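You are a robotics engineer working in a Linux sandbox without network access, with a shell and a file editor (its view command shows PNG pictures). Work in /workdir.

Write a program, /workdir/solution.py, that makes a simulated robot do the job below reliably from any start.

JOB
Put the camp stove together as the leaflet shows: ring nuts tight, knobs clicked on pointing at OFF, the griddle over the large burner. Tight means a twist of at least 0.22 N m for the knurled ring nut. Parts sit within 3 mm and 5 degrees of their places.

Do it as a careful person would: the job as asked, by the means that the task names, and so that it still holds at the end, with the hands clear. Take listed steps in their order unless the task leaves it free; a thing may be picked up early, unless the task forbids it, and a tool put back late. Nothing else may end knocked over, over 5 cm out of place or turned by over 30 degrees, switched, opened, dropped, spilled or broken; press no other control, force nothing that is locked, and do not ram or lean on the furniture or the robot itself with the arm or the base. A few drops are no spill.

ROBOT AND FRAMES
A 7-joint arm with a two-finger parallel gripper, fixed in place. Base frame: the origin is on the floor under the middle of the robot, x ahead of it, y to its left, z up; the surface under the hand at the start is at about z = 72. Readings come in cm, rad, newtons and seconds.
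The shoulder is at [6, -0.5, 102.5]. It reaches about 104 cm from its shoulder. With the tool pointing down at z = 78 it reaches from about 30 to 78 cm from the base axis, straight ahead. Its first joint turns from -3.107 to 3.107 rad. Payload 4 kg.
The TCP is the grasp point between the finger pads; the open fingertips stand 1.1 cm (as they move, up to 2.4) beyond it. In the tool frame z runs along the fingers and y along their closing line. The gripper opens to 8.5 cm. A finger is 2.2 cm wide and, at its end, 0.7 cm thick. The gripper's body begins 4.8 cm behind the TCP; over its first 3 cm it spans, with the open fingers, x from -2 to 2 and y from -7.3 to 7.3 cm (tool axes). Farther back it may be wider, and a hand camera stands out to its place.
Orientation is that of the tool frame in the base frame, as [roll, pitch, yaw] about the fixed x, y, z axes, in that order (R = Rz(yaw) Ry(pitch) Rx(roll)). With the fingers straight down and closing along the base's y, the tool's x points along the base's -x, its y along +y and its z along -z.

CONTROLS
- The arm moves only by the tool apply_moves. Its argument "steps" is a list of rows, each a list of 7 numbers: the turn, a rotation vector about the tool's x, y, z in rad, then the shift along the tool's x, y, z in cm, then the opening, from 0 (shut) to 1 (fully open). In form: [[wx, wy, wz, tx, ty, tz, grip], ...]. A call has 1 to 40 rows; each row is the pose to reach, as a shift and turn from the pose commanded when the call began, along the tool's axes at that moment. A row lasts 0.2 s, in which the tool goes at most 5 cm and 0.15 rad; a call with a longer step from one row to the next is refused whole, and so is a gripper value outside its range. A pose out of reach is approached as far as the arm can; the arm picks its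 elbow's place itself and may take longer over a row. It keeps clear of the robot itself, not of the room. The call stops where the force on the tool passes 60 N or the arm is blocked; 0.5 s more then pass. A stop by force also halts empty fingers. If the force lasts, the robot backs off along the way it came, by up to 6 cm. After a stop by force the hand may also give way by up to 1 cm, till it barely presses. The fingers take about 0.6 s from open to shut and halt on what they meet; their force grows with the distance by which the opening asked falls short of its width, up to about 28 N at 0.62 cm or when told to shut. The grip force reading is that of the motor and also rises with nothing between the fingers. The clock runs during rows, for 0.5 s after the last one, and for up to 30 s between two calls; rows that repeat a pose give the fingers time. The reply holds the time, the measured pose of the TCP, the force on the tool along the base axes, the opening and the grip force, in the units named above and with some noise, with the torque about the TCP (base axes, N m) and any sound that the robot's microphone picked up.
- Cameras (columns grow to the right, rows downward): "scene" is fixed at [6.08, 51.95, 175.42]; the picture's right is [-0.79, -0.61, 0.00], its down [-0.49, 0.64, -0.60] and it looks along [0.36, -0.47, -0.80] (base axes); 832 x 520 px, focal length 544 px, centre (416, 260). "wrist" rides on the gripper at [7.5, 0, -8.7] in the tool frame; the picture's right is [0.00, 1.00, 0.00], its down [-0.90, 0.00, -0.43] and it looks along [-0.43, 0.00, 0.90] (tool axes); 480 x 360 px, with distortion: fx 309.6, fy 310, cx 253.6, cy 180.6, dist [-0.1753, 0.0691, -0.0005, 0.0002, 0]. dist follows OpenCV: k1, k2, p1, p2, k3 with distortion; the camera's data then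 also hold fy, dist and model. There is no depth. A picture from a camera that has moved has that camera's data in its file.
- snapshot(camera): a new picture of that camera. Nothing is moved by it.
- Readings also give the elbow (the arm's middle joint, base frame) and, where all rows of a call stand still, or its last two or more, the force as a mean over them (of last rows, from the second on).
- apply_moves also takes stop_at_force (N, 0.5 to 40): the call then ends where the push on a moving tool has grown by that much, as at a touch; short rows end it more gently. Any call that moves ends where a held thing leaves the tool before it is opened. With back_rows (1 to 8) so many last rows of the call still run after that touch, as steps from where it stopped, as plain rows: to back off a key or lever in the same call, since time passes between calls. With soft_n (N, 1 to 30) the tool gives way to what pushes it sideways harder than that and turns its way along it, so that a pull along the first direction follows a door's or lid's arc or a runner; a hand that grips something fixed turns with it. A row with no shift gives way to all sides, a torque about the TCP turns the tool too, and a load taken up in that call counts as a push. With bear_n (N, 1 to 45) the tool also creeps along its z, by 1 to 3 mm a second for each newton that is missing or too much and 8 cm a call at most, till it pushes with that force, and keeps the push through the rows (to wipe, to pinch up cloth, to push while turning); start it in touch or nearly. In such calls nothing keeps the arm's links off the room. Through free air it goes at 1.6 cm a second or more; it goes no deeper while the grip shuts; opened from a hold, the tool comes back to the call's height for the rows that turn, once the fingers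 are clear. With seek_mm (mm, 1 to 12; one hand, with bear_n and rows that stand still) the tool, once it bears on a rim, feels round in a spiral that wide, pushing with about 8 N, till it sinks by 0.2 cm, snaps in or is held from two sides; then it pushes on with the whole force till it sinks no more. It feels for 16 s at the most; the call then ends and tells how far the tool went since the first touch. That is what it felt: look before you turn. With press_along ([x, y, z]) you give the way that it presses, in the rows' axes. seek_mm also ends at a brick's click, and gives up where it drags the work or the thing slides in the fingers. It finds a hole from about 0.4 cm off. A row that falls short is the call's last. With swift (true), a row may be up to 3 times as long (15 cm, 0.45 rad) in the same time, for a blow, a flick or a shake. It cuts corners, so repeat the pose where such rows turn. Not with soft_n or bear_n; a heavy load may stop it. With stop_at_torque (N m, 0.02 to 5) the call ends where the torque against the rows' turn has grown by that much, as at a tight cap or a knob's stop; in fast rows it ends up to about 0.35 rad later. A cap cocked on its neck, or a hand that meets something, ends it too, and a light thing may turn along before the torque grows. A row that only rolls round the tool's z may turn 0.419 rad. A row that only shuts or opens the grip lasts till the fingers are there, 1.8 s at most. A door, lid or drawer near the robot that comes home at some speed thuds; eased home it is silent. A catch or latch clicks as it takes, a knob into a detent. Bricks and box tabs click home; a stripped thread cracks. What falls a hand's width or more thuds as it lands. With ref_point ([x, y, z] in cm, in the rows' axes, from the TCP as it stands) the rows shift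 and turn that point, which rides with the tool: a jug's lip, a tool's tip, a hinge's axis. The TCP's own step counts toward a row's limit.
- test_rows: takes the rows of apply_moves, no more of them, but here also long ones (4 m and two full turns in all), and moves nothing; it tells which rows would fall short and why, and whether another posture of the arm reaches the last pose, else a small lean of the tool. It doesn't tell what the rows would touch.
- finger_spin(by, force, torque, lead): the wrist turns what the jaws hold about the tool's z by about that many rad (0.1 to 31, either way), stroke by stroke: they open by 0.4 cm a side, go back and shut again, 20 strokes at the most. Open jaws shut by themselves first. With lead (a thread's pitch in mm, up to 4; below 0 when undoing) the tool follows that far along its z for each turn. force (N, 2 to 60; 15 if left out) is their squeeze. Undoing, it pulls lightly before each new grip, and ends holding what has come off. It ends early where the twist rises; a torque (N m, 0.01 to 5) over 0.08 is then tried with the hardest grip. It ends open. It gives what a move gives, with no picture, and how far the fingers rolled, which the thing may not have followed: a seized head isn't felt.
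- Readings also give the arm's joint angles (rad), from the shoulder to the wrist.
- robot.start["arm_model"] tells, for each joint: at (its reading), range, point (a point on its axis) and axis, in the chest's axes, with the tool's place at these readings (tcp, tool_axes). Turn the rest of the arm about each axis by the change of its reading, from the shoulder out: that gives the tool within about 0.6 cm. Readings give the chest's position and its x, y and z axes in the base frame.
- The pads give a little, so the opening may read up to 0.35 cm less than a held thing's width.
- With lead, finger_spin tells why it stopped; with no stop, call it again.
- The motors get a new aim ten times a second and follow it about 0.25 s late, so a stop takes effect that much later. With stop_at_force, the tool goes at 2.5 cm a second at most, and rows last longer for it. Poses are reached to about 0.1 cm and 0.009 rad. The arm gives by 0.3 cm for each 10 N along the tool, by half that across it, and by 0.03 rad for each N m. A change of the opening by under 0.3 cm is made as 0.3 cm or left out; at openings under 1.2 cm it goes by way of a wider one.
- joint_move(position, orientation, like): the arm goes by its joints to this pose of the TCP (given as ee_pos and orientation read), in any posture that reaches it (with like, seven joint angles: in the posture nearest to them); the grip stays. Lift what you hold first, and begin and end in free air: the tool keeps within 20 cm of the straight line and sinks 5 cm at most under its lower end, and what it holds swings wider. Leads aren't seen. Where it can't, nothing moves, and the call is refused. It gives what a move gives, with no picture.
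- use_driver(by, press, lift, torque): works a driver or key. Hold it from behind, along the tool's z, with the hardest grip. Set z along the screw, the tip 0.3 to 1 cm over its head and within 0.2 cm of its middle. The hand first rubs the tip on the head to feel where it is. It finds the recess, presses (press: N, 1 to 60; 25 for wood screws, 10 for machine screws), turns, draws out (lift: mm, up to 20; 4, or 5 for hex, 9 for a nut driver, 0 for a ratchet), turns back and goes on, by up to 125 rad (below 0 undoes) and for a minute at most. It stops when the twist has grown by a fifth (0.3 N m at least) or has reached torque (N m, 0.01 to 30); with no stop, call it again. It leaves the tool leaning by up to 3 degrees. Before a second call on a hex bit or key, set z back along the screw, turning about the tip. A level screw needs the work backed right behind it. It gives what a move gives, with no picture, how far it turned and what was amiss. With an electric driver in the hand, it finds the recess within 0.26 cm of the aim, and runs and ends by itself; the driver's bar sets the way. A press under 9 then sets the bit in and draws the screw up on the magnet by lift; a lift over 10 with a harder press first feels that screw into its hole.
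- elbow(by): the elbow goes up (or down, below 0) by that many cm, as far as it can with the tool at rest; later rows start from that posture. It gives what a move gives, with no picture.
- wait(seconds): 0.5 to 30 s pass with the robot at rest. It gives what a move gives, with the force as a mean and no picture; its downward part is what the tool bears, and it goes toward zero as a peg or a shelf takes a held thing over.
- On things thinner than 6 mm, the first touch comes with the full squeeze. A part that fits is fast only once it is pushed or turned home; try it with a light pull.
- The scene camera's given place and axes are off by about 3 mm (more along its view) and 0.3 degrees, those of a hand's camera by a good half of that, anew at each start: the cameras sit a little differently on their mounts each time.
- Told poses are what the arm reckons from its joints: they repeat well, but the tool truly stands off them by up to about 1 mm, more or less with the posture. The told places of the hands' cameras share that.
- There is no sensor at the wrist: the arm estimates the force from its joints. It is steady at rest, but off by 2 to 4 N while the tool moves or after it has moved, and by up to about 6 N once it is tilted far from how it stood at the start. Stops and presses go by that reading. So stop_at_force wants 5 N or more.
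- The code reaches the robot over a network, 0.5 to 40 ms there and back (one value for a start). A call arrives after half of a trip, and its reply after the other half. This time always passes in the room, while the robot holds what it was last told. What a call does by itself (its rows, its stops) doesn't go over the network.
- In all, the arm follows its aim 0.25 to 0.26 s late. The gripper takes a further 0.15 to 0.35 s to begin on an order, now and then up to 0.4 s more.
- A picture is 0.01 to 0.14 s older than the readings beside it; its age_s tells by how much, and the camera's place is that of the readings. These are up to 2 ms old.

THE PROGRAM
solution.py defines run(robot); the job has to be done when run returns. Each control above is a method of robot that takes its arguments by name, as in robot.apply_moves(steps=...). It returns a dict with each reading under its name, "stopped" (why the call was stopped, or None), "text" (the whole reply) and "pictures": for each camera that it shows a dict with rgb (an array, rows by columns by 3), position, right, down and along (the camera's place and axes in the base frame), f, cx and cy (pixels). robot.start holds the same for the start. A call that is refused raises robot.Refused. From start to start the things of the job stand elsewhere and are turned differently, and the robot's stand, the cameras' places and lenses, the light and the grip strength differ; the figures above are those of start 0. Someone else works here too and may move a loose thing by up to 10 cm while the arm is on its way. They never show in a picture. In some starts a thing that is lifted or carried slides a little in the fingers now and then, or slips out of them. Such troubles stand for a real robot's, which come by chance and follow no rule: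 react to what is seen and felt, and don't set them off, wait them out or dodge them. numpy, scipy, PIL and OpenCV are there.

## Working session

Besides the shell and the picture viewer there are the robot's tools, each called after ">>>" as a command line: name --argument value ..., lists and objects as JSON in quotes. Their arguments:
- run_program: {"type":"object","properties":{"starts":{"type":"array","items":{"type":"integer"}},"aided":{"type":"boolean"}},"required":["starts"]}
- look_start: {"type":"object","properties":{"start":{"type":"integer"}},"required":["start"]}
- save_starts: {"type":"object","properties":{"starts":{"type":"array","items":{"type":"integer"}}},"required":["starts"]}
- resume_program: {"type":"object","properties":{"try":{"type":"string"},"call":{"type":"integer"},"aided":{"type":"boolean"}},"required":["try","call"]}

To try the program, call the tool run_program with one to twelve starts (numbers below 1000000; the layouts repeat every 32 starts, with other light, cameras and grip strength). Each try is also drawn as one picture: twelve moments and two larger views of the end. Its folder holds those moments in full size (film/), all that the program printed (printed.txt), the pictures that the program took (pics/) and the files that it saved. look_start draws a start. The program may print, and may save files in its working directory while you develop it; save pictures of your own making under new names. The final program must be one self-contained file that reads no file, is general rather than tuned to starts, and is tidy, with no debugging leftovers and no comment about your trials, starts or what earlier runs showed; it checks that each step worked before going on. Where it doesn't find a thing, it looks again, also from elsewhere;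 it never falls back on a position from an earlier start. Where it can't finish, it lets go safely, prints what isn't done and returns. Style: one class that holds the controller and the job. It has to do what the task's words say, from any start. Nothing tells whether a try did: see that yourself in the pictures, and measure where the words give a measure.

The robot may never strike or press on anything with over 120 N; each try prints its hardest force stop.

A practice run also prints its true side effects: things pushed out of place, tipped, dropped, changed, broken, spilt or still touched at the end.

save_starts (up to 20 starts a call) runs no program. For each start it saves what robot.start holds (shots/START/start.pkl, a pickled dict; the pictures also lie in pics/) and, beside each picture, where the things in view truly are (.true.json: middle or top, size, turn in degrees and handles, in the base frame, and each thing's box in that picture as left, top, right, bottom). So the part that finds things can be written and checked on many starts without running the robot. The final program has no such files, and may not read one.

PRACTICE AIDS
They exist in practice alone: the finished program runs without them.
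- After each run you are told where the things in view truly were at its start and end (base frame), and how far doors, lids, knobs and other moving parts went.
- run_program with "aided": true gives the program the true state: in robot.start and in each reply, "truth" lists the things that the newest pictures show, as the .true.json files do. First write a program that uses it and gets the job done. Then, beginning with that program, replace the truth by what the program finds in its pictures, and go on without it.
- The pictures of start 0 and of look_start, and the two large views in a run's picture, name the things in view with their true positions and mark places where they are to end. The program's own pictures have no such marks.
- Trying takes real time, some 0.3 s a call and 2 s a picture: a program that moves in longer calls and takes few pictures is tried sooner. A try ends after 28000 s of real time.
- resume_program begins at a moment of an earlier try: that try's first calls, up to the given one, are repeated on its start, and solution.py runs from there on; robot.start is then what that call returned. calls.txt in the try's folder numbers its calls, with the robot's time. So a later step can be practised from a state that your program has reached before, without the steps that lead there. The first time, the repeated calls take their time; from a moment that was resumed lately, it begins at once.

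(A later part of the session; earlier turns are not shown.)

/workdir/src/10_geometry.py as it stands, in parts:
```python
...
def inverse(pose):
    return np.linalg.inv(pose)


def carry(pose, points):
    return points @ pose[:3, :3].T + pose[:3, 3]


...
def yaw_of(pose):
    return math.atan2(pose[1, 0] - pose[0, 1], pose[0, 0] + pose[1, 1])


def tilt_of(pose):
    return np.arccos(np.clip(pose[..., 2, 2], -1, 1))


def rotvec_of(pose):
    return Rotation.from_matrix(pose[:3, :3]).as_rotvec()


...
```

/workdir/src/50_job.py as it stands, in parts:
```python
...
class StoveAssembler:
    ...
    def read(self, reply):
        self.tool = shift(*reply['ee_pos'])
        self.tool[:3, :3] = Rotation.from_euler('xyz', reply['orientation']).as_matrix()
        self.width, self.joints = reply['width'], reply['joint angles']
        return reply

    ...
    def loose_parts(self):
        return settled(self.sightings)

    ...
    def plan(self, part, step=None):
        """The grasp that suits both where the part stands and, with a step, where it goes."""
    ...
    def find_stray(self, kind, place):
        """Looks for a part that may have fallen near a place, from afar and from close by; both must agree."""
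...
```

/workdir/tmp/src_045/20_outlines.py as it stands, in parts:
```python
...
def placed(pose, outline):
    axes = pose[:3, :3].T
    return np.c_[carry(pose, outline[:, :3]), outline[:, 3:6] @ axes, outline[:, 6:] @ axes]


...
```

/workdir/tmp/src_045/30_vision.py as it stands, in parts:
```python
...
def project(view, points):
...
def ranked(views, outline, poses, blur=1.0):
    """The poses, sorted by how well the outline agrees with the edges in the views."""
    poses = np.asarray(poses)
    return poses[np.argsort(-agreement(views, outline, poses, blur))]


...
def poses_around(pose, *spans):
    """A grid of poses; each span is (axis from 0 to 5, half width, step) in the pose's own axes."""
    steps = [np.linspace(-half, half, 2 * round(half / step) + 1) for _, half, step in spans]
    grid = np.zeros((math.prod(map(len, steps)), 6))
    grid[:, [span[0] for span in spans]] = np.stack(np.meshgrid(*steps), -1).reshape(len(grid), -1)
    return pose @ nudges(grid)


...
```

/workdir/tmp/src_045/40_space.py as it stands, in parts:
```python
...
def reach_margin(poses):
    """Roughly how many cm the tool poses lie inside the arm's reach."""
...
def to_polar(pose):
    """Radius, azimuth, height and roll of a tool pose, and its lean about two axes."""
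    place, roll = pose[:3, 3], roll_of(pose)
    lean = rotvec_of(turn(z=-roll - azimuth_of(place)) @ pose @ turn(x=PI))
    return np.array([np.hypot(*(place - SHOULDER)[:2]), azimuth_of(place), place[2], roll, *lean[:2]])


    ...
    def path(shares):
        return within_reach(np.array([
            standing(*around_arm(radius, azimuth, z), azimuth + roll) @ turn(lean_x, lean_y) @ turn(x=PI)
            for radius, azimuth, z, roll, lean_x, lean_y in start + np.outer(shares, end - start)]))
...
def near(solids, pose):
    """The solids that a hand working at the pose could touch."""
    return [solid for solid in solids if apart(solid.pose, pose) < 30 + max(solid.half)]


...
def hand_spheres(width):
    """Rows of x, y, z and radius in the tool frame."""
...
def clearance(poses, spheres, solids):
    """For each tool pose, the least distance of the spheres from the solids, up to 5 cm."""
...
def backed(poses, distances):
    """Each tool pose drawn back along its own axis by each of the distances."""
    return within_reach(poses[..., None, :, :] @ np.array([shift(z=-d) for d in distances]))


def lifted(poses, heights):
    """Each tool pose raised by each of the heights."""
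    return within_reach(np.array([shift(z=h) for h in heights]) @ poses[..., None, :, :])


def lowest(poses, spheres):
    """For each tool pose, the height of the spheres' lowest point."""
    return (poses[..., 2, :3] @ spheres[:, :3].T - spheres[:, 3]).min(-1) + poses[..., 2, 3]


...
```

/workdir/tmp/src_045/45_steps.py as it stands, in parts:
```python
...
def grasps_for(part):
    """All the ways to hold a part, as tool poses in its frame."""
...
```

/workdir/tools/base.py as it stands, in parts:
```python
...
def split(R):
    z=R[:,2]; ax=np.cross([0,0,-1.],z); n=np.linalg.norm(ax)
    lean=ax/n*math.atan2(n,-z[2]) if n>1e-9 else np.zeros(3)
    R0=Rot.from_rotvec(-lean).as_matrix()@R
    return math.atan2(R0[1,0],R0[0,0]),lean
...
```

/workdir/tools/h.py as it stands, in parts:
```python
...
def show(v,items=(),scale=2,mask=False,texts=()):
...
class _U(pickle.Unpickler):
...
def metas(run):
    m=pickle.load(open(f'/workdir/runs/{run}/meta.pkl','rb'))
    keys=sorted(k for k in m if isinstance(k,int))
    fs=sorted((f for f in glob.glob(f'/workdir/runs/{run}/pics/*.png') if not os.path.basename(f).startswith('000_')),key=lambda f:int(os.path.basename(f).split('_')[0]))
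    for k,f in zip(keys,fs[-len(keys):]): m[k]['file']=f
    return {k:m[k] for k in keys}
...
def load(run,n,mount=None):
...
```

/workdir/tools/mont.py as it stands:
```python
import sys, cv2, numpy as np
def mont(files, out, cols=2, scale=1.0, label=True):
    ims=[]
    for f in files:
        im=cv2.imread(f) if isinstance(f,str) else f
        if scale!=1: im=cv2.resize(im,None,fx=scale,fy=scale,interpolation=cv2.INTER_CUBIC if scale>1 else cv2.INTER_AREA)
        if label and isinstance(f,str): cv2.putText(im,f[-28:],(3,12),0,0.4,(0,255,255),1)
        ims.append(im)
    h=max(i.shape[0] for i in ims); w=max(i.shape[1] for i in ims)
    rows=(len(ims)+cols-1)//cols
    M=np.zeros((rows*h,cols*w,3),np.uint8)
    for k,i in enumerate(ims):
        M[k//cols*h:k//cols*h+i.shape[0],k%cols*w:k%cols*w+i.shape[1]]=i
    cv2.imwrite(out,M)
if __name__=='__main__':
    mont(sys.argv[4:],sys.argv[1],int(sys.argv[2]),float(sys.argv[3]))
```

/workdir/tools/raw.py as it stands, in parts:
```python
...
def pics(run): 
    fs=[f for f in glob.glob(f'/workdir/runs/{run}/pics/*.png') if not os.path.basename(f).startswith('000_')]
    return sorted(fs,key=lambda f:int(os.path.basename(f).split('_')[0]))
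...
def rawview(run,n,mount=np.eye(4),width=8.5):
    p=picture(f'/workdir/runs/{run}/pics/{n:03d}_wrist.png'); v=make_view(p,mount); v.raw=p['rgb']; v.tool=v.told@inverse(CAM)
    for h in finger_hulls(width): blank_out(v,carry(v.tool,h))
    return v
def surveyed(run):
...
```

```bash
cd /workdir && ls runs/046_start202 && cat runs/046_start202/printed.txt | head -30; cat solution.py | head -40; diff <(cat tmp/src_045/*.py) <(cat src/*.py)
```

```text
calls.txt
film
film.png
printed.txt
solution.py
{'stopped': None, 'time': 1071.3, 'ee_pos': [-21.9, 62.74, 92.55], 'orientation': [-2.908, -0.167, -0.345], 'ft_force': [-0.8, -2.0, -0.7], 'torque': [0.48, -0.1, 0.37], 'width': 8.52, 'finger_force': 0.1, 'joint angles': [1.895, 1.194, -1.141, 0.572, 1.299, 1.731, -2.702], 'elbow': [-5.51, 37.21, 118.5], 'out of reach, approached as far as the arm can': "row 10 (row 10: the arm would meet the robot's body; short by 0.6 cm and 0.087 rad)", "joints allow a turn about the tool's z of": [0.349, -5.76], 'chest position': [0.01, -0.0, 102.5], 'chest axes': [[1.0, 0.0, 0.0], [0.0, 1.0, 0.0], [0.0, 0.0, 1.0]]}
time: 1071.3
ee_pos: [-21.9, 62.74, 92.55]
orientation: [-2.908, -0.167, -0.345]
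ft_force: [-0.8, -2.0, -0.7]
torque: [0.48, -0.1, 0.37]
width: 8.52
finger_force: 0.1
joint angles: [1.895, 1.194, -1.141, 0.572, 1.299, 1.731, -2.702]
elbow: [-5.51, 37.21, 118.5]
out of reach, approached as far as the arm can: row 10 (row 10: the arm would meet the robot's body; short by 0.6 cm and 0.087 rad)
joints allow a turn about the tool's z of: [0.349, -5.76]
chest position: [0.01, -0.0, 102.5]
chest axes: [[1.0, 0.0, 0.0], [0.0, 1.0, 0.0], [0.0, 0.0, 1.0]]
would fall short: row 1 (row 1: the arm would meet the robot's body; short by 3.6 cm and 0.0 rad; no clear posture reaches the last pose from here; it does with the tool turned by [0.244, -0.087, 0.035] rad about the base axes)
time: 1072.1
ee_pos: [-21.98, 62.71, 92.84]
orientation: [-2.908, -0.167, -0.344]
ft_force: [-0.4, -2.2, -1.5]
torque: [0.36, -0.11, 0.24]
width: 8.52
finger_force: 0.0
joint angles: [1.901, 1.19, -1.14, 0.56, 1.297, 1.737, -2.693]
elbow: [-5.72, 37.1, 118.61]
out of reach, approached as far as the arm can: row 1 (row 1: the arm would meet the robot's body; short by 1.6 cm and 0.0 rad)
joints allow a turn about the tool's z of: [0.349, -5.76]
chest position: [0.01, -0.0, 102.5]
chest axes: [[1.0, 0.0, 0.0], [0.0, 1.0, 0.0], [0.0, 0.0, 1.0]]
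import numpy as np
def run(robot):
    s=robot.start
    print({k:v for k,v in s.items() if k not in ('pictures','text','arm_model')})
    print(s['text'][:600])
    print(robot.test_rows(steps=[[0,0,0,0,0,-4,1]])['text'][:600])
    r=robot.apply_moves(steps=[[0,0,0,0,0,-2,1],[0,0,0,0,0,-4,1]]); print(r['text'][:700])
83,84c83,85
< def corners(x0, x1, y0, y1, z0, z1):
<     return np.array([(x, y, z) for x in (x0, x1) for y in (y0, y1) for z in (z0, z1)], float)
---
> def box_points(x0, x1, y0, y1, z0, z1, count=2):
>     """A grid of points that fills a box; with a count of 2, its corners."""
>     return np.array(list(itertools.product(*np.linspace((x0, y0, z0), (x1, y1, z1), count).T)))
255,260c256,261
<     pad = np.vstack([corners(-1.1, 1.1, gap, gap + 0.75, tip - 0.1, tip),
<                      corners(-1.1, 1.1, gap, gap + 1.45, tip - 4.0, tip - 3.8)])
<     knuckle = np.vstack([corners(-1.4, 1.4, gap + 0.3, gap + 1.7, tip - 4.0, tip - 3.8),
<                          corners(-2.0, 2.0, gap + 0.1, gap + 3.0, tip - 6.2, tip - 5.0)])
<     link = np.vstack([corners(-2.0, 2.0, gap + 0.1, gap + 3.0, tip - 6.2, tip - 5.0),
<                       corners(-2.0, 2.0, 0.6, 6.3 + 0.12 * width, -7.8, -6.5)])
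---
>     pad = np.vstack([box_points(-1.1, 1.1, gap, gap + 0.75, tip - 0.1, tip),
>                      box_points(-1.1, 1.1, gap, gap + 1.45, tip - 4.0, tip - 3.8)])
>     knuckle = np.vstack([box_points(-1.4, 1.4, gap + 0.3, gap + 1.7, tip - 4.0, tip - 3.8),
>                          box_points(-2.0, 2.0, gap + 0.1, gap + 3.0, tip - 6.2, tip - 5.0)])
>     link = np.vstack([box_points(-2.0, 2.0, gap + 0.1, gap + 3.0, tip - 6.2, tip - 5.0),
>                       box_points(-2.0, 2.0, 0.6, 6.3 + 0.12 * width, -7.8, -6.5)])
582c583
<     """Finds a fallen part near a place, in any posture and at any height; others are known to be there too."""
---
>     """Fits for a fallen part near a place, in any posture and at any height; others are known to be there too."""
599c600,601
<         gaps = [np.linalg.norm((found.pose @ kind.middle - other.pose @ other.kind.middle)[:3, 3]) for other in rivals]
---
>         found.place = (found.pose @ kind.middle)[:3, 3]
>         gaps = [np.linalg.norm(found.place - (other.pose @ other.kind.middle)[:3, 3]) for other in rivals]
604c606
<     return max(fits, key=lambda found: found.match, default=None)
---
>     return fits
1222c1224,1225
<         """Rises, and takes up the arm's plain posture with the elbow on top."""
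---
>         """Rises with the fingers coming upright, and takes up the arm's plain posture with the elbow on top."""
>         radius, azimuth, _, roll, _, _ = start = to_polar(self.aim)
1224c1227
<             self.send(paced(straight(self.aim, lifted(self.aim, [114.0 - self.aim[2, 3]])[0]), 3.0))
---
>             self.send(paced(swing(start, np.array([radius, azimuth, 114.0, roll, 0.0, 0.0])), 3.0))
1312c1315
<         blank_out(view, carry(self.leaflet @ LEAFLET_BOARD, corners(-21.5, 21.5, -0.5, 30.5, -1, 0)))
---
>         blank_out(view, carry(self.leaflet @ LEAFLET_BOARD, box_points(-22, 22, -1, 31, -1, 0, 12)))
1314c1317
<             blank_out(view, carry(shield.pose, corners(-shield.kind.radius, shield.kind.radius, 0, 0, 0, 10)))
---
>             blank_out(view, carry(shield.pose, box_points(-shield.kind.radius, shield.kind.radius, 0, 0, 0, 10, 6)))
1320c1323
<         blank_out(view, carry(self.stove, corners(-15, 15, -10, 10, -5, 0)))
---
>         blank_out(view, carry(self.stove, box_points(-15, 15, -10, 10, -5, 0, 8)))
1409c1412
<         place = np.r_[place[:2], TABLE_Z + 2]
---
>         place, rounds = np.r_[place[:2], TABLE_Z + 2], []
1412,1413c1415,1417
<             found = hunt(views, kind, place, self.table_colour, self.stove, others)
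<             if found is None or found.match < least:
---
>             fits = hunt(views, kind, place, self.table_colour, self.stove, others)
>             rounds.append([found for found in fits if found.match > least])
>             if not rounds[-1]:
1415,1416c1419,1421
<             before, place = place, (found.pose @ kind.middle)[:3, 3]
<         if np.linalg.norm(place - before) > 1.5:
---
>             place = max(fits, key=lambda found: found.match).place
>         pairs = [(far, close) for far, close in itertools.product(*rounds) if math.dist(far.place, close.place) < 1.5]
>         if not pairs:
1417a1423
>         _, found = max(pairs, key=lambda pair: pair[0].match + pair[1].match)
1423c1429
<             pose = standing(*place[:2], floor)
---
>             pose = standing(*found.place[:2], floor)
1771c1777
<             self.move(lifted(self.aim, [3.0])[0], 1.0)
---
>             self.send(lifted(self.aim, np.arange(1, 7) * 0.5))
1779c1785,1788
<             self.move(backed(self.aim, [4.0])[0], 2.0)
---
>             try:
>                 self.move(backed(self.aim, [4.0])[0], 2.0)
>             except RuntimeError:
>                 self.unwind()
```

```bash
cd /workdir && cat > tools/c6.py <<'EOF'
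exec(open('/workdir/tools/raw.py').read())
run='045_start202'; j=surveyed(run); k=CUPS[1]
j.sightings=[p for p in j.sightings if p.kind.family in ('ring','top','knob','support','griddle')]
for seq in ((262,265,267,269,271,274,276,278),(340,342,344,346,348,350,353,356)):
    it=iter(seq)
    j.look_at=lambda *a,**kw: rawview(run,next(it),j.mount)
    p=j.find_stray(k,np.array([60,34,74.]))
    print(p and (math.degrees(tilt_of(p.pose)),(p.pose@k.middle)[:3,3]))
    if p:
        j.stray=p
        try:
            g=j.plan(p); print('grasp',to_polar(p.pose@g.pose), g.cost, g.width)
        except RuntimeError as e: print(e)
EOF
time python3 tools/c6.py
```

```text
(73.30075576600639, array([59.61, 34.06, 73.72]))
there is no way to take the small burner cup
(73.30075576600639, array([59.68, 34.14, 73.72]))
there is no way to take the small burner cup
real	0m23.874s
user	0m29.721s
sys	0m1.178s
```

```bash
cd /workdir && cat > tools/c7.py <<'EOF'
exec(open('/workdir/tools/raw.py').read())
run='045_start202'; j=surveyed(run); k=CUPS[1]
j.sightings=[p for p in j.sightings if p.kind.family in ('ring','top','knob','support','griddle')]
print([(p.kind.name,p.pose[:2,3].round(1)) for p in j.loose_parts()])
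print('leaflet',j.leaflet[:3,3],math.degrees(yaw_of(j.leaflet)),'stove',j.stove[:3,3],math.degrees(yaw_of(j.stove)),'rack',j.rack[:3,3],math.degrees(yaw_of(j.rack)))
it=iter((262,265,267,269,271,274,276,278))
j.look_at=lambda *a,**kw: rawview(run,next(it),j.mount)
p=j.find_stray(k,np.array([60,34,74.]))
print(p.pose.round(2))
grasps=grasps_for(p); poses=p.pose@np.array([g.pose for g in grasps])
hand=hand_spheres(grasps[0].opening)
m=reach_margin(poses); lo=lowest(poses,hand)
ok=(m>=0)&(lo>TABLE_Z)
print(len(poses),(m>=0).sum(),(lo>TABLE_Z).sum(),ok.sum())
solids=near(j.solids([p]),p.pose)
ways=np.concatenate([backed(poses[ok],(0,1.5,3.5,6,9)),lifted(poses[ok],(3,7,11))],1)
for s in solids:
    c=clearance(ways,hand,[s]).min(1)
    if c.min()<0.25: print(s.pose[:3,3].round(1),s.half,np.sort(c)[::-1][:5].round(2),(c>0.25).sum())
vs=[rawview(run,n,j.mount) for n in (262,265,267,269)]
mont([show(v,[placed(p.pose,k.body)],2) for v in vs],'/workdir/tmp/a.png',2,0.8)
EOF
time python3 tools/c7.py
```

```text
[('large flame ring', array([48.4,  1.3])), ('small burner top', array([67.1, 14.6])), ('large burner top', array([ 4.7, 44.9])), ('small flame ring', array([58.5, 19. ])), ('griddle', array([13.4, 53.5])), ('knob', array([62.5,  0.9])), ('pan support', array([15.6, 71.4])), ('small flame ring', array([49.1, 25.6])), ('pan support', array([28. , 61.4])), ('knob', array([-0.8, 49.2])), ('small flame ring', array([40.8,  9.1])), ('pan support', array([60.7, 31.1])), ('pan support', array([77.4, 22.4]))]
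leaflet [81.34 27.78 72.  ] -45.93825902811344 stove [28.4  31.64 77.  ] 137.2336974196476 rack [48.68 51.62 72.  ] 146.55314123656498
[[-0.15 -0.84 -0.52 60.26]
 [ 0.24 -0.54  0.81 33.06]
 [-0.96  0.    0.29 73.36]
 [ 0.    0.    0.    1.  ]]
792 113 94 74
[48.7 51.6 73.4] (14.1, 3.6, 1.4) [5.   5.   4.94 4.94 4.89] 64
[60.7 31.1 72.8] (np.float64(0.375), 0.775) [ 0.9   0.8  -0.16 -0.16 -0.23] 2
[64.7 30.1 75.3] (1.05, 0.25, 3.3) [5. 5. 5. 5. 5.] 67
[61.7 35.1 75.3] (1.05, 0.25, 3.3) [ 1.68  1.62 -0.44 -0.44 -0.48] 2
[56.7 32.1 75.3] (1.05, 0.25, 3.3) [ 2.39  1.4   0.02 -0.02 -0.06] 2
[59.7 27.1 75.3] (1.05, 0.25, 3.3) [5.   5.   4.95 4.95 4.89] 65
[56.  49.3 78. ] (5.5, 0.4, 5.0) [5. 5. 5. 5. 5.] 56
[43.7 57.4 78. ] (5.5, 0.4, 5.0) [5. 5. 5. 5. 5.] 66
[47.5 49.9 78. ] (12.5, 0.4, 5.0) [5. 5. 5. 5. 5.] 41
real	0m12.165s
user	0m15.386s
sys	0m0.658s
```

View /workdir/tmp/a.png

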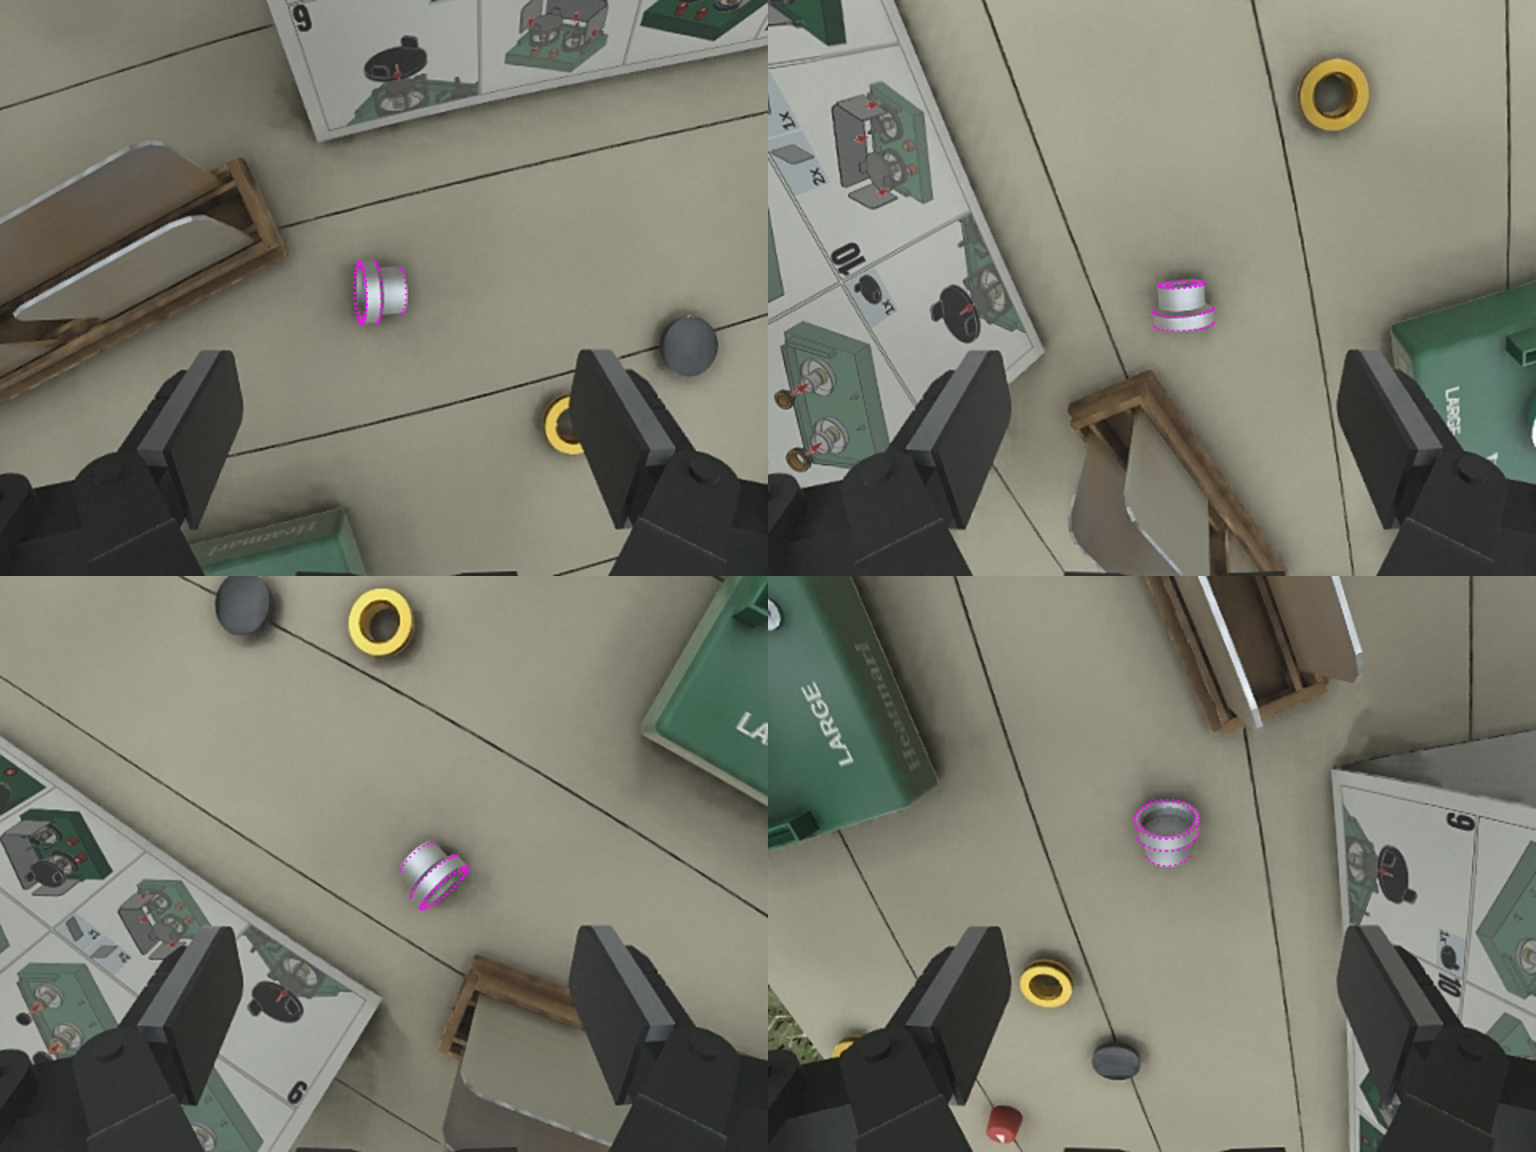

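```bash
cd /workdir && sed -i "s/^j.sightings=.*/[j.forget(p) for p in j.loose_parts() if p.kind.family in ('bowl','nut','cup')]/" tools/c6.py && python3 tools/c6.py; tail -75 runs/045_start204/calls.txt | cut -c1-150
```

```text
(73.30075576600639, array([59.61, 34.06, 73.72]))
grasp [63.23  0.59 75.28 -1.72  0.26 -0.42] 2.0943951023931957 3.8
(73.30075576600639, array([59.68, 34.14, 73.72]))
grasp [63.28  0.59 75.28 -1.68  0.26 -0.42] 2.0943951023931957 3.8
586 1358.6 s apply_moves
587 1360.1 s apply_moves
588 1361.8 s apply_moves
589 1361.8 s snapshot
590 1363.8 s apply_moves
591 1363.8 s snapshot
592 1371.2 s apply_moves
593 1371.3 s snapshot
594 1373.6 s apply_moves
595 1375.4 s elbow
596 1375.5 s snapshot
597 1383.3 s apply_moves
598 1385.8 s elbow
599 1385.8 s snapshot
600 1392.3 s apply_moves
601 1394.5 s elbow
602 1394.5 s snapshot
603 1396.6 s apply_moves
604 1396.6 s snapshot
605 1397.4 s apply_moves
606 1399.5 s apply_moves
607 1400.6 s apply_moves
608 1402.1 s apply_moves
609 1407.8 s apply_moves
610 1407.8 s snapshot
611 1409.8 s apply_moves
612 1411.9 s elbow
613 1412.0 s snapshot
614 1419.4 s apply_moves
615 1421.2 s elbow
616 1421.2 s snapshot
617 1423.5 s apply_moves
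618 1423.6 s snapshot
619 1431.4 s apply_moves
620 1433.1 s elbow
621 1433.1 s snapshot
622 1435.0 s apply_moves
623 1435.1 s snapshot
624 1437.2 s apply_moves
625 1437.2 s snapshot
626 1438.0 s apply_moves
627 1440.1 s apply_moves
628 1441.2 s apply_moves
629 1442.7 s apply_moves
630 1444.5 s apply_moves
631 1444.5 s snapshot
632 1446.5 s apply_moves
633 1446.5 s snapshot
634 1453.9 s apply_moves
635 1454.0 s snapshot
636 1456.2 s apply_moves
637 1456.2 s snapshot
638 1464.1 s apply_moves
639 1464.1 s snapshot
640 1470.6 s apply_moves
641 1470.6 s snapshot
642 1472.6 s apply_moves
643 1472.6 s snapshot
644 1473.3 s apply_moves
645 1475.5 s apply_moves
646 1476.6 s apply_moves
647 1478.1 s apply_moves
648 1483.7 s apply_moves
649 1483.8 s snapshot
650 1485.8 s apply_moves
651 1485.8 s snapshot
652 1493.2 s apply_moves
653 1493.3 s snapshot
654 1495.6 s apply_moves
655 1495.6 s snapshot
656 1503.4 s apply_moves
657 1503.4 s snapshot
658 1504.2 s apply_moves
659 1505.7 s apply_moves
660 1507.6 s apply_moves
```

```bash
cd /workdir && grep -h "  shield " runs/04[0-3]_start*/log.txt runs/03*_start*/log.txt 2>/dev/null | grep -o " m[0-9.]* s[0-9.]*" | awk '{print $1}' | sort | uniq -c | head -60
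```

```text
      1 m0.44
      1 m0.46
      1 m0.47
      1 m0.48
      4 m0.49
      3 m0.50
      4 m0.51
      2 m0.52
      2 m0.53
      5 m0.54
      3 m0.55
      3 m0.56
      5 m0.57
      6 m0.58
      7 m0.59
      5 m0.60
      1 m0.61
      4 m0.63
      5 m0.64
      8 m0.65
      5 m0.66
     10 m0.67
      5 m0.68
      7 m0.69
      7 m0.70
      8 m0.71
      7 m0.72
     10 m0.73
      7 m0.74
     10 m0.75
     12 m0.76
      5 m0.77
      8 m0.78
      8 m0.79
      4 m0.80
     11 m0.81
      8 m0.82
      6 m0.83
      6 m0.84
      8 m0.85
      5 m0.86
      6 m0.87
      6 m0.88
      5 m0.89
      2 m0.90
      1 m0.91
      2 m0.92
      3 m0.93
      3 m0.94
```

```bash
cd /workdir && cat > tools/c8.py <<'EOF'
exec(open('/workdir/tools/raw.py').read())
run='045_start204'; j=surveyed(run)
ns=[int(os.path.basename(f).split('_')[0]) for f in pics(run)]
print(ns[-60:])
print('rack',j.rack[:3,3],math.degrees(yaw_of(j.rack)),'stove',j.stove[:3,3],math.degrees(yaw_of(j.stove)))
ims=[]
for sh in j.shields[:2]:
  guess=sh.pose; outline=sh.kind.outline
  for a,b in zip(ns[-70:],ns[-69:]):
    vs=[rawview(run,n,j.mount,3.0) for n in (a,b)]
    mid=carry(guess,6*UP)
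    if all(np.linalg.norm(project(v,mid)-v.centre)<25 and abs(np.linalg.norm(v.pose[:3,3]-mid)-25.5)<3 for v in vs):
        pose=ranked(vs,outline,poses_around(guess,(0,2.0,0.1),(1,1.0,0.1)))[0]
        f=fit(vs,outline,pose,(1,0.3,0.05,0.02,0,0.01))
        top=outline[np.abs(outline[:,5])<0.5]
        g=fit(vs,top,f.pose,(0.001,)*3+(0,0,0))
        d=inverse(guess)@f.pose
        print(a,b,'m%.2f s%.2f top %.2f'%(f.match,f.seen,g.match),d[:3,3].round(2),np.degrees(rotvec_of(d)).round(1))
        ims+=[show(v,[placed(f.pose,outline)],2) for v in vs]
mont(ims[:12],'/workdir/tmp/a.png',4,0.45)
EOF
time python3 tools/c8.py
```

```text
[538, 540, 542, 544, 546, 548, 554, 556, 558, 560, 564, 567, 569, 575, 577, 579, 581, 584, 586, 588, 594, 596, 600, 602, 605, 607, 609, 615, 617, 619, 622, 625, 627, 629, 636, 638, 640, 643, 646, 649, 651, 657, 660, 663, 665, 668, 671, 673, 679, 681, 683, 685, 687, 689, 691, 697, 699, 701, 703, 705]
rack [67.47 17.27 72.  ] -101.18214546944465 stove [47.78 15.9  77.  ] -89.51996406603901
523 525 m0.41 s0.88 top 0.62 [-0.19  0.33 -0.  ] [ 0.2 -0.   0.4]
542 544 m0.41 s0.89 top 0.47 [ 0.42  0.52 -0.  ] [ 0.2  0.  -0.1]
560 564 m0.42 s0.88 top 0.53 [ 0.38  0.43 -0.  ] [ 0.4  0.  -0.1]
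581 584 m0.41 s0.88 top 0.47 [0.4  0.41 0.  ] [ 0.   0.  -0.5]
602 605 m0.41 s0.88 top 0.57 [ 0.25  0.4  -0.01] [ 0.5 -0.   0.1]
622 625 m0.43 s0.88 top 0.48 [ 0.43  0.53 -0.  ] [ 0.1 -0.   0.3]
643 646 m0.39 s0.88 top 0.49 [ 0.34  0.44 -0.  ] [ 0.3  0.  -0.5]
665 668 m0.41 s0.89 top 0.54 [ 0.29  0.39 -0.  ] [0.4 0.  0. ]
685 687 m0.38 s0.89 top 0.45 [ 0.38  0.43 -0.  ] [ 0.1  0.  -0.5]
703 705 m0.38 s0.88 top 0.44 [ 0.25  0.52 -0.  ] [ 0.1 -0.   0. ]
real	0m27.145s
user	0m27.141s
sys	0m0.573s
```

View /workdir/tmp/a.png

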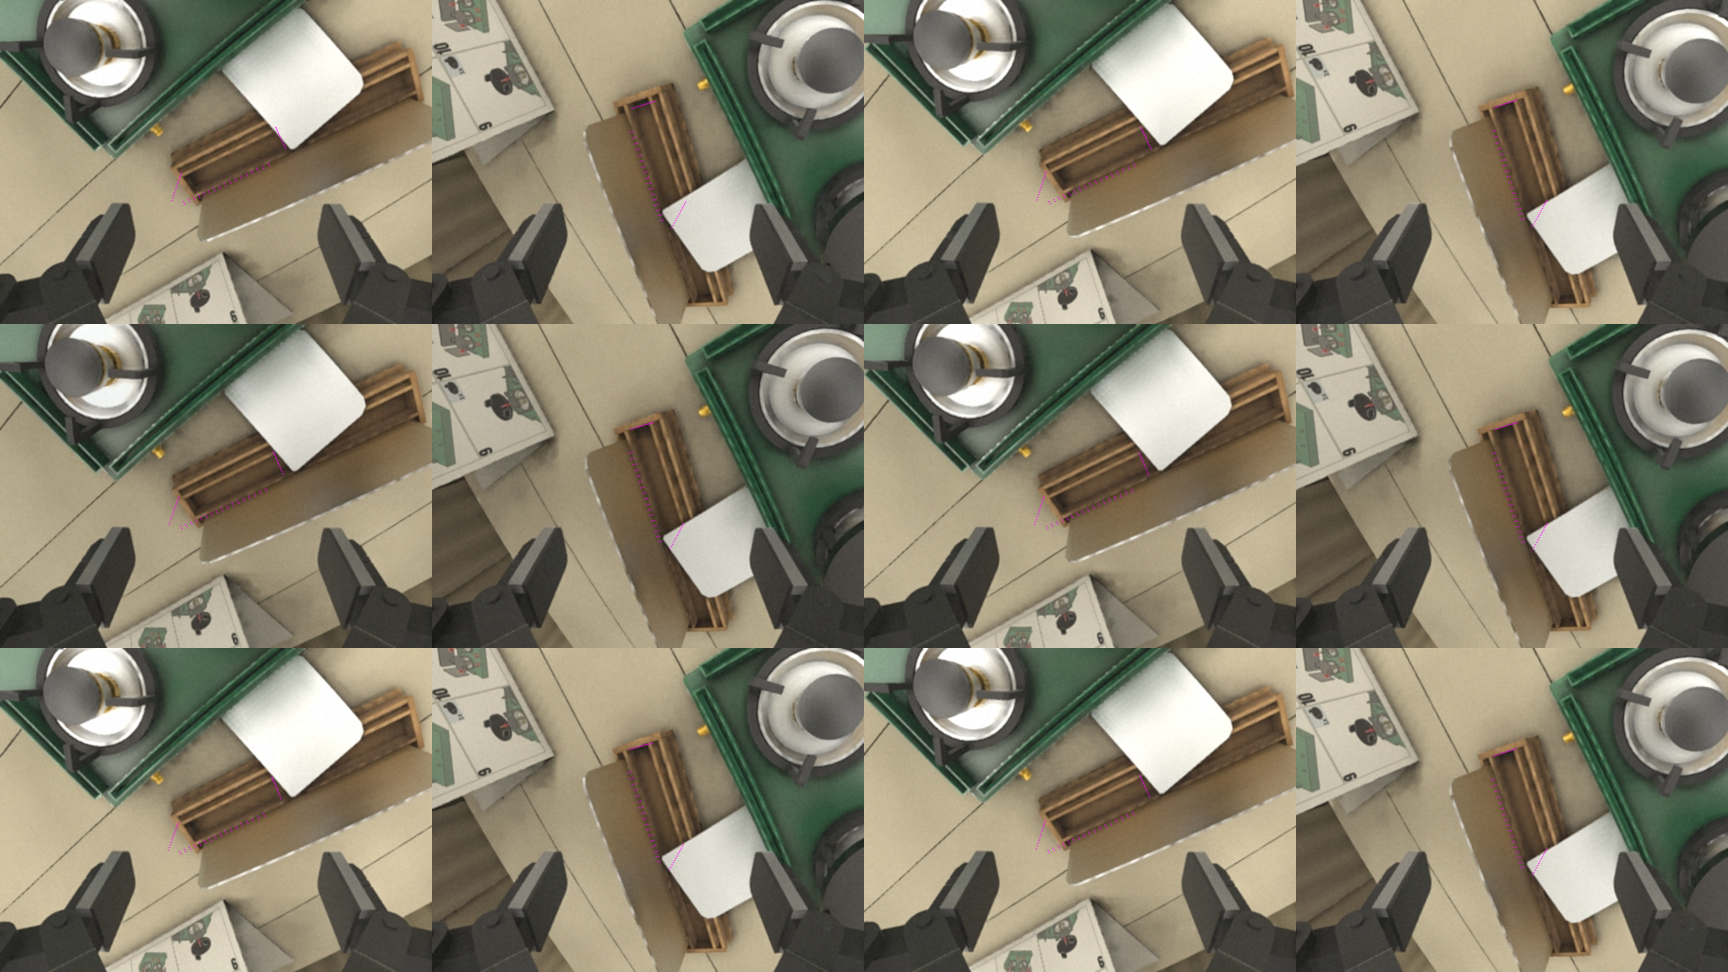

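```bash
cd /workdir && cat tools/h.py && cat > tools/c9.py <<'EOF'
exec(open('/workdir/tools/raw.py').read())
import re
def parts(vs,outline,pose):
    sel=[np.abs(outline[:,5])<0.5,(np.abs(outline[:,5])>0.5)&(outline[:,0]<0),(np.abs(outline[:,5])>0.5)&(outline[:,0]>0)]
    return [[fit([v],outline[s],pose,(0.001,)*3+(0,0,0),1.5).match for s in sel] for v in vs]
def test(vs,kind,guess,tag):
    outline=kind.outline
    pose=ranked(vs,outline,poses_around(guess,(0,2.0,0.1),(1,1.0,0.1)))[0]
    f=fit(vs,outline,pose,(1,0.3,0.05,0.02,0,0.01))
    p=np.array(parts(vs,outline,f.pose))
    print(tag,'m%.2f'%f.match,p.ravel().round(2),'ends %.2f'%p[:,1:].mean(),'top %.2f'%p[:,0].min(),flush=True)
run='045_start204'; j=surveyed(run)
for a,b in ((523,525),(542,544),(560,564),(581,584),(602,605),(622,625),(643,646)):
    test([rawview(run,n,j.mount,3.0) for n in (a,b)],SHORT_SHIELD,j.shields[0].pose,'FALSE')
for d in sorted(glob.glob('/workdir/runs/04[0-3]_start*')):
    run=os.path.basename(d)
    if not os.path.exists(d+'/meta.pkl'): continue
    meta=pickle.load(open(d+'/meta.pkl','rb'))
    snaps=sorted(n for n in meta if isinstance(n,int)); files=pics(run)
    num={n:int(os.path.basename(f).split('_')[0]) for n,f in zip(snaps,files)}
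    for l in open(d+'/log.txt'):
        m=re.match(r'\[\s*(\d+).*  shield .* m([0-9.]+) s',l)
        if m and float(m[2])<0.6:
            n=int(m[1]); i=snaps.index(n); st=_U(io.BytesIO(meta[n]['state'])).load(); sh=st['shields'][0]
            test([rawview(run,num[k],meta[k]['mount'],meta[k]['width']) for k in snaps[i-1:i+1]],sh.kind,sh.pose,f'{run} {n} {m[2]} {sh.kind.name[:5]}')
EOF
time python3 tools/c9.py 2>&1 | tail -70
```

```text
import sys, glob, pickle, json, time
sys.path.insert(0,'/workdir/tools')
exec(''.join(open(f).read() for f in sorted(glob.glob('/workdir/src/[0-8]*.py'))))
from mont import mont
np.set_printoptions(precision=2,suppress=True,linewidth=170)
def rec(run,n): return pickle.load(open(glob.glob(f'{run}/v_{n:03d}_*.pkl')[0],'rb'))
def loadv(run,n,mount=np.eye(4)):
    r=rec(run,n); v=make_view(r['pic'],mount); v.r=r; v.raw=r['pic']['rgb']
    v.tool=shift(*r['p']); v.tool[:3,:3]=r['R']
    if 'dist' in r['pic']:
        for h in finger_hulls(r['width']): blank_out(v,carry(v.tool,h))
    return v
def truth(s): return json.load(open(f'/workdir/shots/{s%32}/pics/000_scene.true.json'))['things']
def show(v,items=(),scale=2,mask=False,texts=()):
    im=cv2.resize(v.raw[...,::-1],None,fx=scale,fy=scale,interpolation=cv2.INTER_CUBIC)
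    if mask:
        m=cv2.resize(v.clear,None,fx=scale,fy=scale)<.5; im[m,0]=200
    for o in items:
        vis=((v.pose[:3,3]-o[:,:3])*o[:,6:]).sum(1)>0
        for u in (project(v,o[vis,:3])+.5)*scale-.5:
            if np.all(np.abs(u)<1e4): cv2.circle(im,(int(u[0]*16),int(u[1]*16)),12,(255,0,255),-1,cv2.LINE_AA,4)
    for p,t in texts:
        u=project(v,p)*scale; cv2.putText(im,t,(int(u[0]),int(u[1])),0,.45,(0,255,255),1)
    return im
import io as _io, functools, os
KINDS={k.name:k for k in ROUND_KINDS+[SHORT_SHIELD,LONG_SHIELD]}
class _U(pickle.Unpickler):
    def persistent_load(self,n): return KINDS[n]
@functools.lru_cache(None)
def metas(run):
    m=pickle.load(open(f'/workdir/runs/{run}/meta.pkl','rb'))
    keys=sorted(k for k in m if isinstance(k,int))
    fs=sorted((f for f in glob.glob(f'/workdir/runs/{run}/pics/*.png') if not os.path.basename(f).startswith('000_')),key=lambda f:int(os.path.basename(f).split('_')[0]))
    for k,f in zip(keys,fs[-len(keys):]): m[k]['file']=f
    return {k:m[k] for k in keys}
class Fake:
    start=dict(ee_pos=[43,0,110],orientation=[PI,0,0],width=8.5,**{'joint angles':[0]*7})
def load(run,n,mount=None):
    m=metas(run)[n]; pic=json.load(open(m['file'][:-3]+'json')); pic['rgb']=cv2.imread(m['file'])[...,::-1]
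    wrist='dist' in pic
    v=make_view(pic,(m['mount'] if mount is None else mount) if wrist else np.eye(4)); v.raw=pic['rgb']; v.tool=m['tool']; v.m=m; v.n=n; v.pic=pic
    if wrist:
        for h in finger_hulls(m['width']): blank_out(v,carry(v.tool,h))
    v.job=StoveAssembler(Fake())
    if m['state']: vars(v.job).update(_U(_io.BytesIO(m['state'])).load())
    return v
def label(im,t):
    im=np.ascontiguousarray(im); cv2.putText(im,t,(4,16),0,.55,(0,255,255),1); return im
FALSE m0.30 [0.57 0.08 0.05 0.3  0.   0.11] ends 0.06 top 0.30
FALSE m0.31 [0.53 0.06 0.05 0.39 0.   0.05] ends 0.04 top 0.39
FALSE m0.33 [0.55 0.12 0.04 0.33 0.   0.08] ends 0.06 top 0.33
FALSE m0.35 [0.57 0.16 0.02 0.34 0.   0.05] ends 0.06 top 0.34
FALSE m0.33 [0.57 0.1  0.04 0.32 0.   0.08] ends 0.06 top 0.32
FALSE m0.31 [0.61 0.04 0.03 0.24 0.   0.11] ends 0.04 top 0.24
FALSE m0.36 [0.56 0.13 0.09 0.44 0.   0.11] ends 0.08 top 0.44
Traceback (most recent call last):
  File "/workdir/tools/c9.py", line 24, in <module>
    n=int(m[1]); i=snaps.index(n); st=_U(io.BytesIO(meta[n]['state'])).load(); sh=st['shields'][0]
                                         ^^
NameError: name 'io' is not defined. Did you mean: '_io'? Or did you forget to import 'io'?
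real	0m1.220s
user	0m1.274s
sys	0m0.144s
```

```bash
cd /workdir && sed -i 's/_U(io.BytesIO/_U(_io.BytesIO/; s/runs\/04\[0-3\]_start\*/runs\/0[34][0-9]_start*/' tools/c9.py && time python3 tools/c9.py 2>&1 | tail -70
```

```text
FALSE m0.30 [0.57 0.08 0.05 0.3  0.   0.11] ends 0.06 top 0.30
FALSE m0.31 [0.53 0.06 0.05 0.39 0.   0.05] ends 0.04 top 0.39
FALSE m0.33 [0.55 0.12 0.04 0.33 0.   0.08] ends 0.06 top 0.33
FALSE m0.35 [0.57 0.16 0.02 0.34 0.   0.05] ends 0.06 top 0.34
FALSE m0.33 [0.57 0.1  0.04 0.32 0.   0.08] ends 0.06 top 0.32
FALSE m0.31 [0.61 0.04 0.03 0.24 0.   0.11] ends 0.04 top 0.24
FALSE m0.36 [0.56 0.13 0.09 0.44 0.   0.11] ends 0.08 top 0.44
033_start148 407 0.50 long  m0.50 [0.44 0.68 0.1  0.55 0.6  0.52] ends 0.47 top 0.44
033_start2004 492 0.57 long  m0.57 [0.58 0.66 0.26 0.59 0.73 0.4 ] ends 0.51 top 0.58
033_start2004 512 0.54 long  m0.53 [0.5  0.76 0.4  0.52 0.77 0.71] ends 0.66 top 0.50
033_start2020 426 0.57 long  m0.59 [0.67 0.48 0.   0.49 0.81 0.72] ends 0.50 top 0.49
033_start2035 363 0.55 short m0.55 [0.68 0.88 0.04 0.75 0.06 0.38] ends 0.34 top 0.68
033_start2035 413 0.53 long  m0.53 [0.59 0.61 0.   0.45 0.   0.58] ends 0.30 top 0.45
033_start2035 434 0.54 long  m0.55 [0.51 0.76 0.63 0.52 0.   0.61] ends 0.50 top 0.51
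033_start2041 424 0.51 long  m0.50 [0.49 0.54 0.   0.49 0.   0.63] ends 0.29 top 0.49
033_start2047 415 0.49 long  m0.49 [0.47 0.61 0.   0.44 0.   0.75] ends 0.34 top 0.44
037_start158 352 0.59 short m0.59 [0.67 0.01 0.76 0.77 0.01 0.92] ends 0.42 top 0.67
037_start158 402 0.49 long  m0.50 [0.46 0.64 0.   0.63 0.   0.06] ends 0.18 top 0.46
037_start158 424 0.58 long  m0.59 [0.55 0.72 0.   0.54 0.   0.85] ends 0.39 top 0.54
037_start159 408 0.50 long  m0.50 [0.49 0.65 0.   0.46 0.   0.67] ends 0.33 top 0.46
037_start159 430 0.58 long  m0.57 [0.54 0.88 0.   0.52 0.   0.85] ends 0.43 top 0.52
037_start160 469 0.54 long  m0.54 [0.46 0.51 0.   0.63 0.   0.62] ends 0.28 top 0.46
037_start163 443 0.56 long  m0.56 [0.42 0.65 0.   0.78 0.   0.12] ends 0.19 top 0.42
037_start164 378 0.54 short m0.54 [0.74 0.2  0.02 0.83 0.1  0.88] ends 0.30 top 0.74
037_start164 451 0.59 long  m0.59 [0.52 0.66 0.   0.59 0.   0.88] ends 0.38 top 0.52
037_start165 367 0.58 short m0.60 [0.56 0.82 0.2  0.58 0.91 0.74] ends 0.67 top 0.56
037_start165 396 0.59 long  m0.60 [0.59 0.63 0.   0.61 0.02 0.67] ends 0.33 top 0.59
037_start165 416 0.59 long  m0.59 [0.66 0.67 0.09 0.58 0.71 0.62] ends 0.52 top 0.58
037_start165 439 0.58 long  m0.58 [0.51 0.86 0.92 0.52 0.   0.83] ends 0.65 top 0.51
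037_start167 408 0.55 long  m0.54 [0.52 0.66 0.   0.52 0.   0.68] ends 0.34 top 0.52
042_start169 404 0.58 long  m0.63 [0.86 0.04 0.   0.81 0.   0.64] ends 0.17 top 0.81
042_start170 441 0.47 long  m0.47 [0.44 0.61 0.   0.58 0.   0.08] ends 0.17 top 0.44
042_start170 461 0.57 long  m0.57 [0.6  0.38 0.8  0.53 0.33 0.77] ends 0.57 top 0.53
042_start171 522 0.59 long  m0.59 [0.46 0.58 0.   0.72 0.   0.69] ends 0.32 top 0.46
042_start172 448 0.53 long  m0.52 [0.47 0.66 0.61 0.45 0.95 0.82] ends 0.76 top 0.45
042_start173 407 0.58 long  m0.51 [0.51 0.82 0.   0.54 0.   0.09] ends 0.23 top 0.51
042_start174 405 0.59 short m0.60 [0.61 0.88 0.55 0.52 0.49 0.93] ends 0.71 top 0.52
042_start174 409 0.46 long  m0.48 [0.56 0.49 0.36 0.44 0.   0.6 ] ends 0.36 top 0.44
042_start176 505 0.57 long  m0.57 [0.63 0.3  0.71 0.47 0.   0.82] ends 0.46 top 0.47
042_start177 463 0.55 long  m0.55 [0.5  0.69 0.   0.56 0.   0.67] ends 0.34 top 0.50
042_start177 486 0.59 long  m0.59 [0.53 0.86 0.89 0.55 0.   0.87] ends 0.65 top 0.53
042_start178 426 0.49 long  m0.49 [0.48 0.54 0.   0.47 0.   0.53] ends 0.27 top 0.47
042_start180 414 0.50 long  m0.50 [0.47 0.74 0.04 0.57 0.44 0.56] ends 0.44 top 0.47
043_start182 435 0.48 long  m0.47 [0.44 0.6  0.67 0.47 0.   0.5 ] ends 0.44 top 0.44
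043_start183 384 0.56 short m0.56 [0.7  0.92 0.09 0.72 0.06 0.43] ends 0.38 top 0.70
043_start183 436 0.51 long  m0.51 [0.49 0.61 0.   0.56 0.   0.22] ends 0.21 top 0.49
043_start183 459 0.57 long  m0.56 [0.54 0.85 0.6  0.5  0.   0.83] ends 0.57 top 0.50
043_start184 413 0.54 long  m0.55 [0.5  0.7  0.72 0.49 0.   0.74] ends 0.54 top 0.49
043_start185 421 0.49 long  m0.50 [0.49 0.64 0.   0.5  0.   0.35] ends 0.25 top 0.49
043_start186 390 0.56 short m0.56 [0.62 0.66 0.02 0.76 0.06 0.85] ends 0.40 top 0.62
043_start186 444 0.52 long  m0.51 [0.52 0.69 0.07 0.49 0.   0.61] ends 0.34 top 0.49
043_start186 467 0.51 long  m0.56 [0.5  0.89 0.   0.5  0.   0.92] ends 0.45 top 0.50
043_start187 426 0.51 long  m0.51 [0.51 0.47 0.   0.5  0.   0.62] ends 0.27 top 0.50
043_start189 432 0.44 long  m0.49 [0.48 0.47 0.38 0.52 0.   0.64] ends 0.37 top 0.48
043_start192 484 0.52 long  m0.52 [0.49 0.76 0.   0.49 0.02 0.67] ends 0.36 top 0.49
real	0m7.826s
user	0m7.068s
sys	0m0.889s
```

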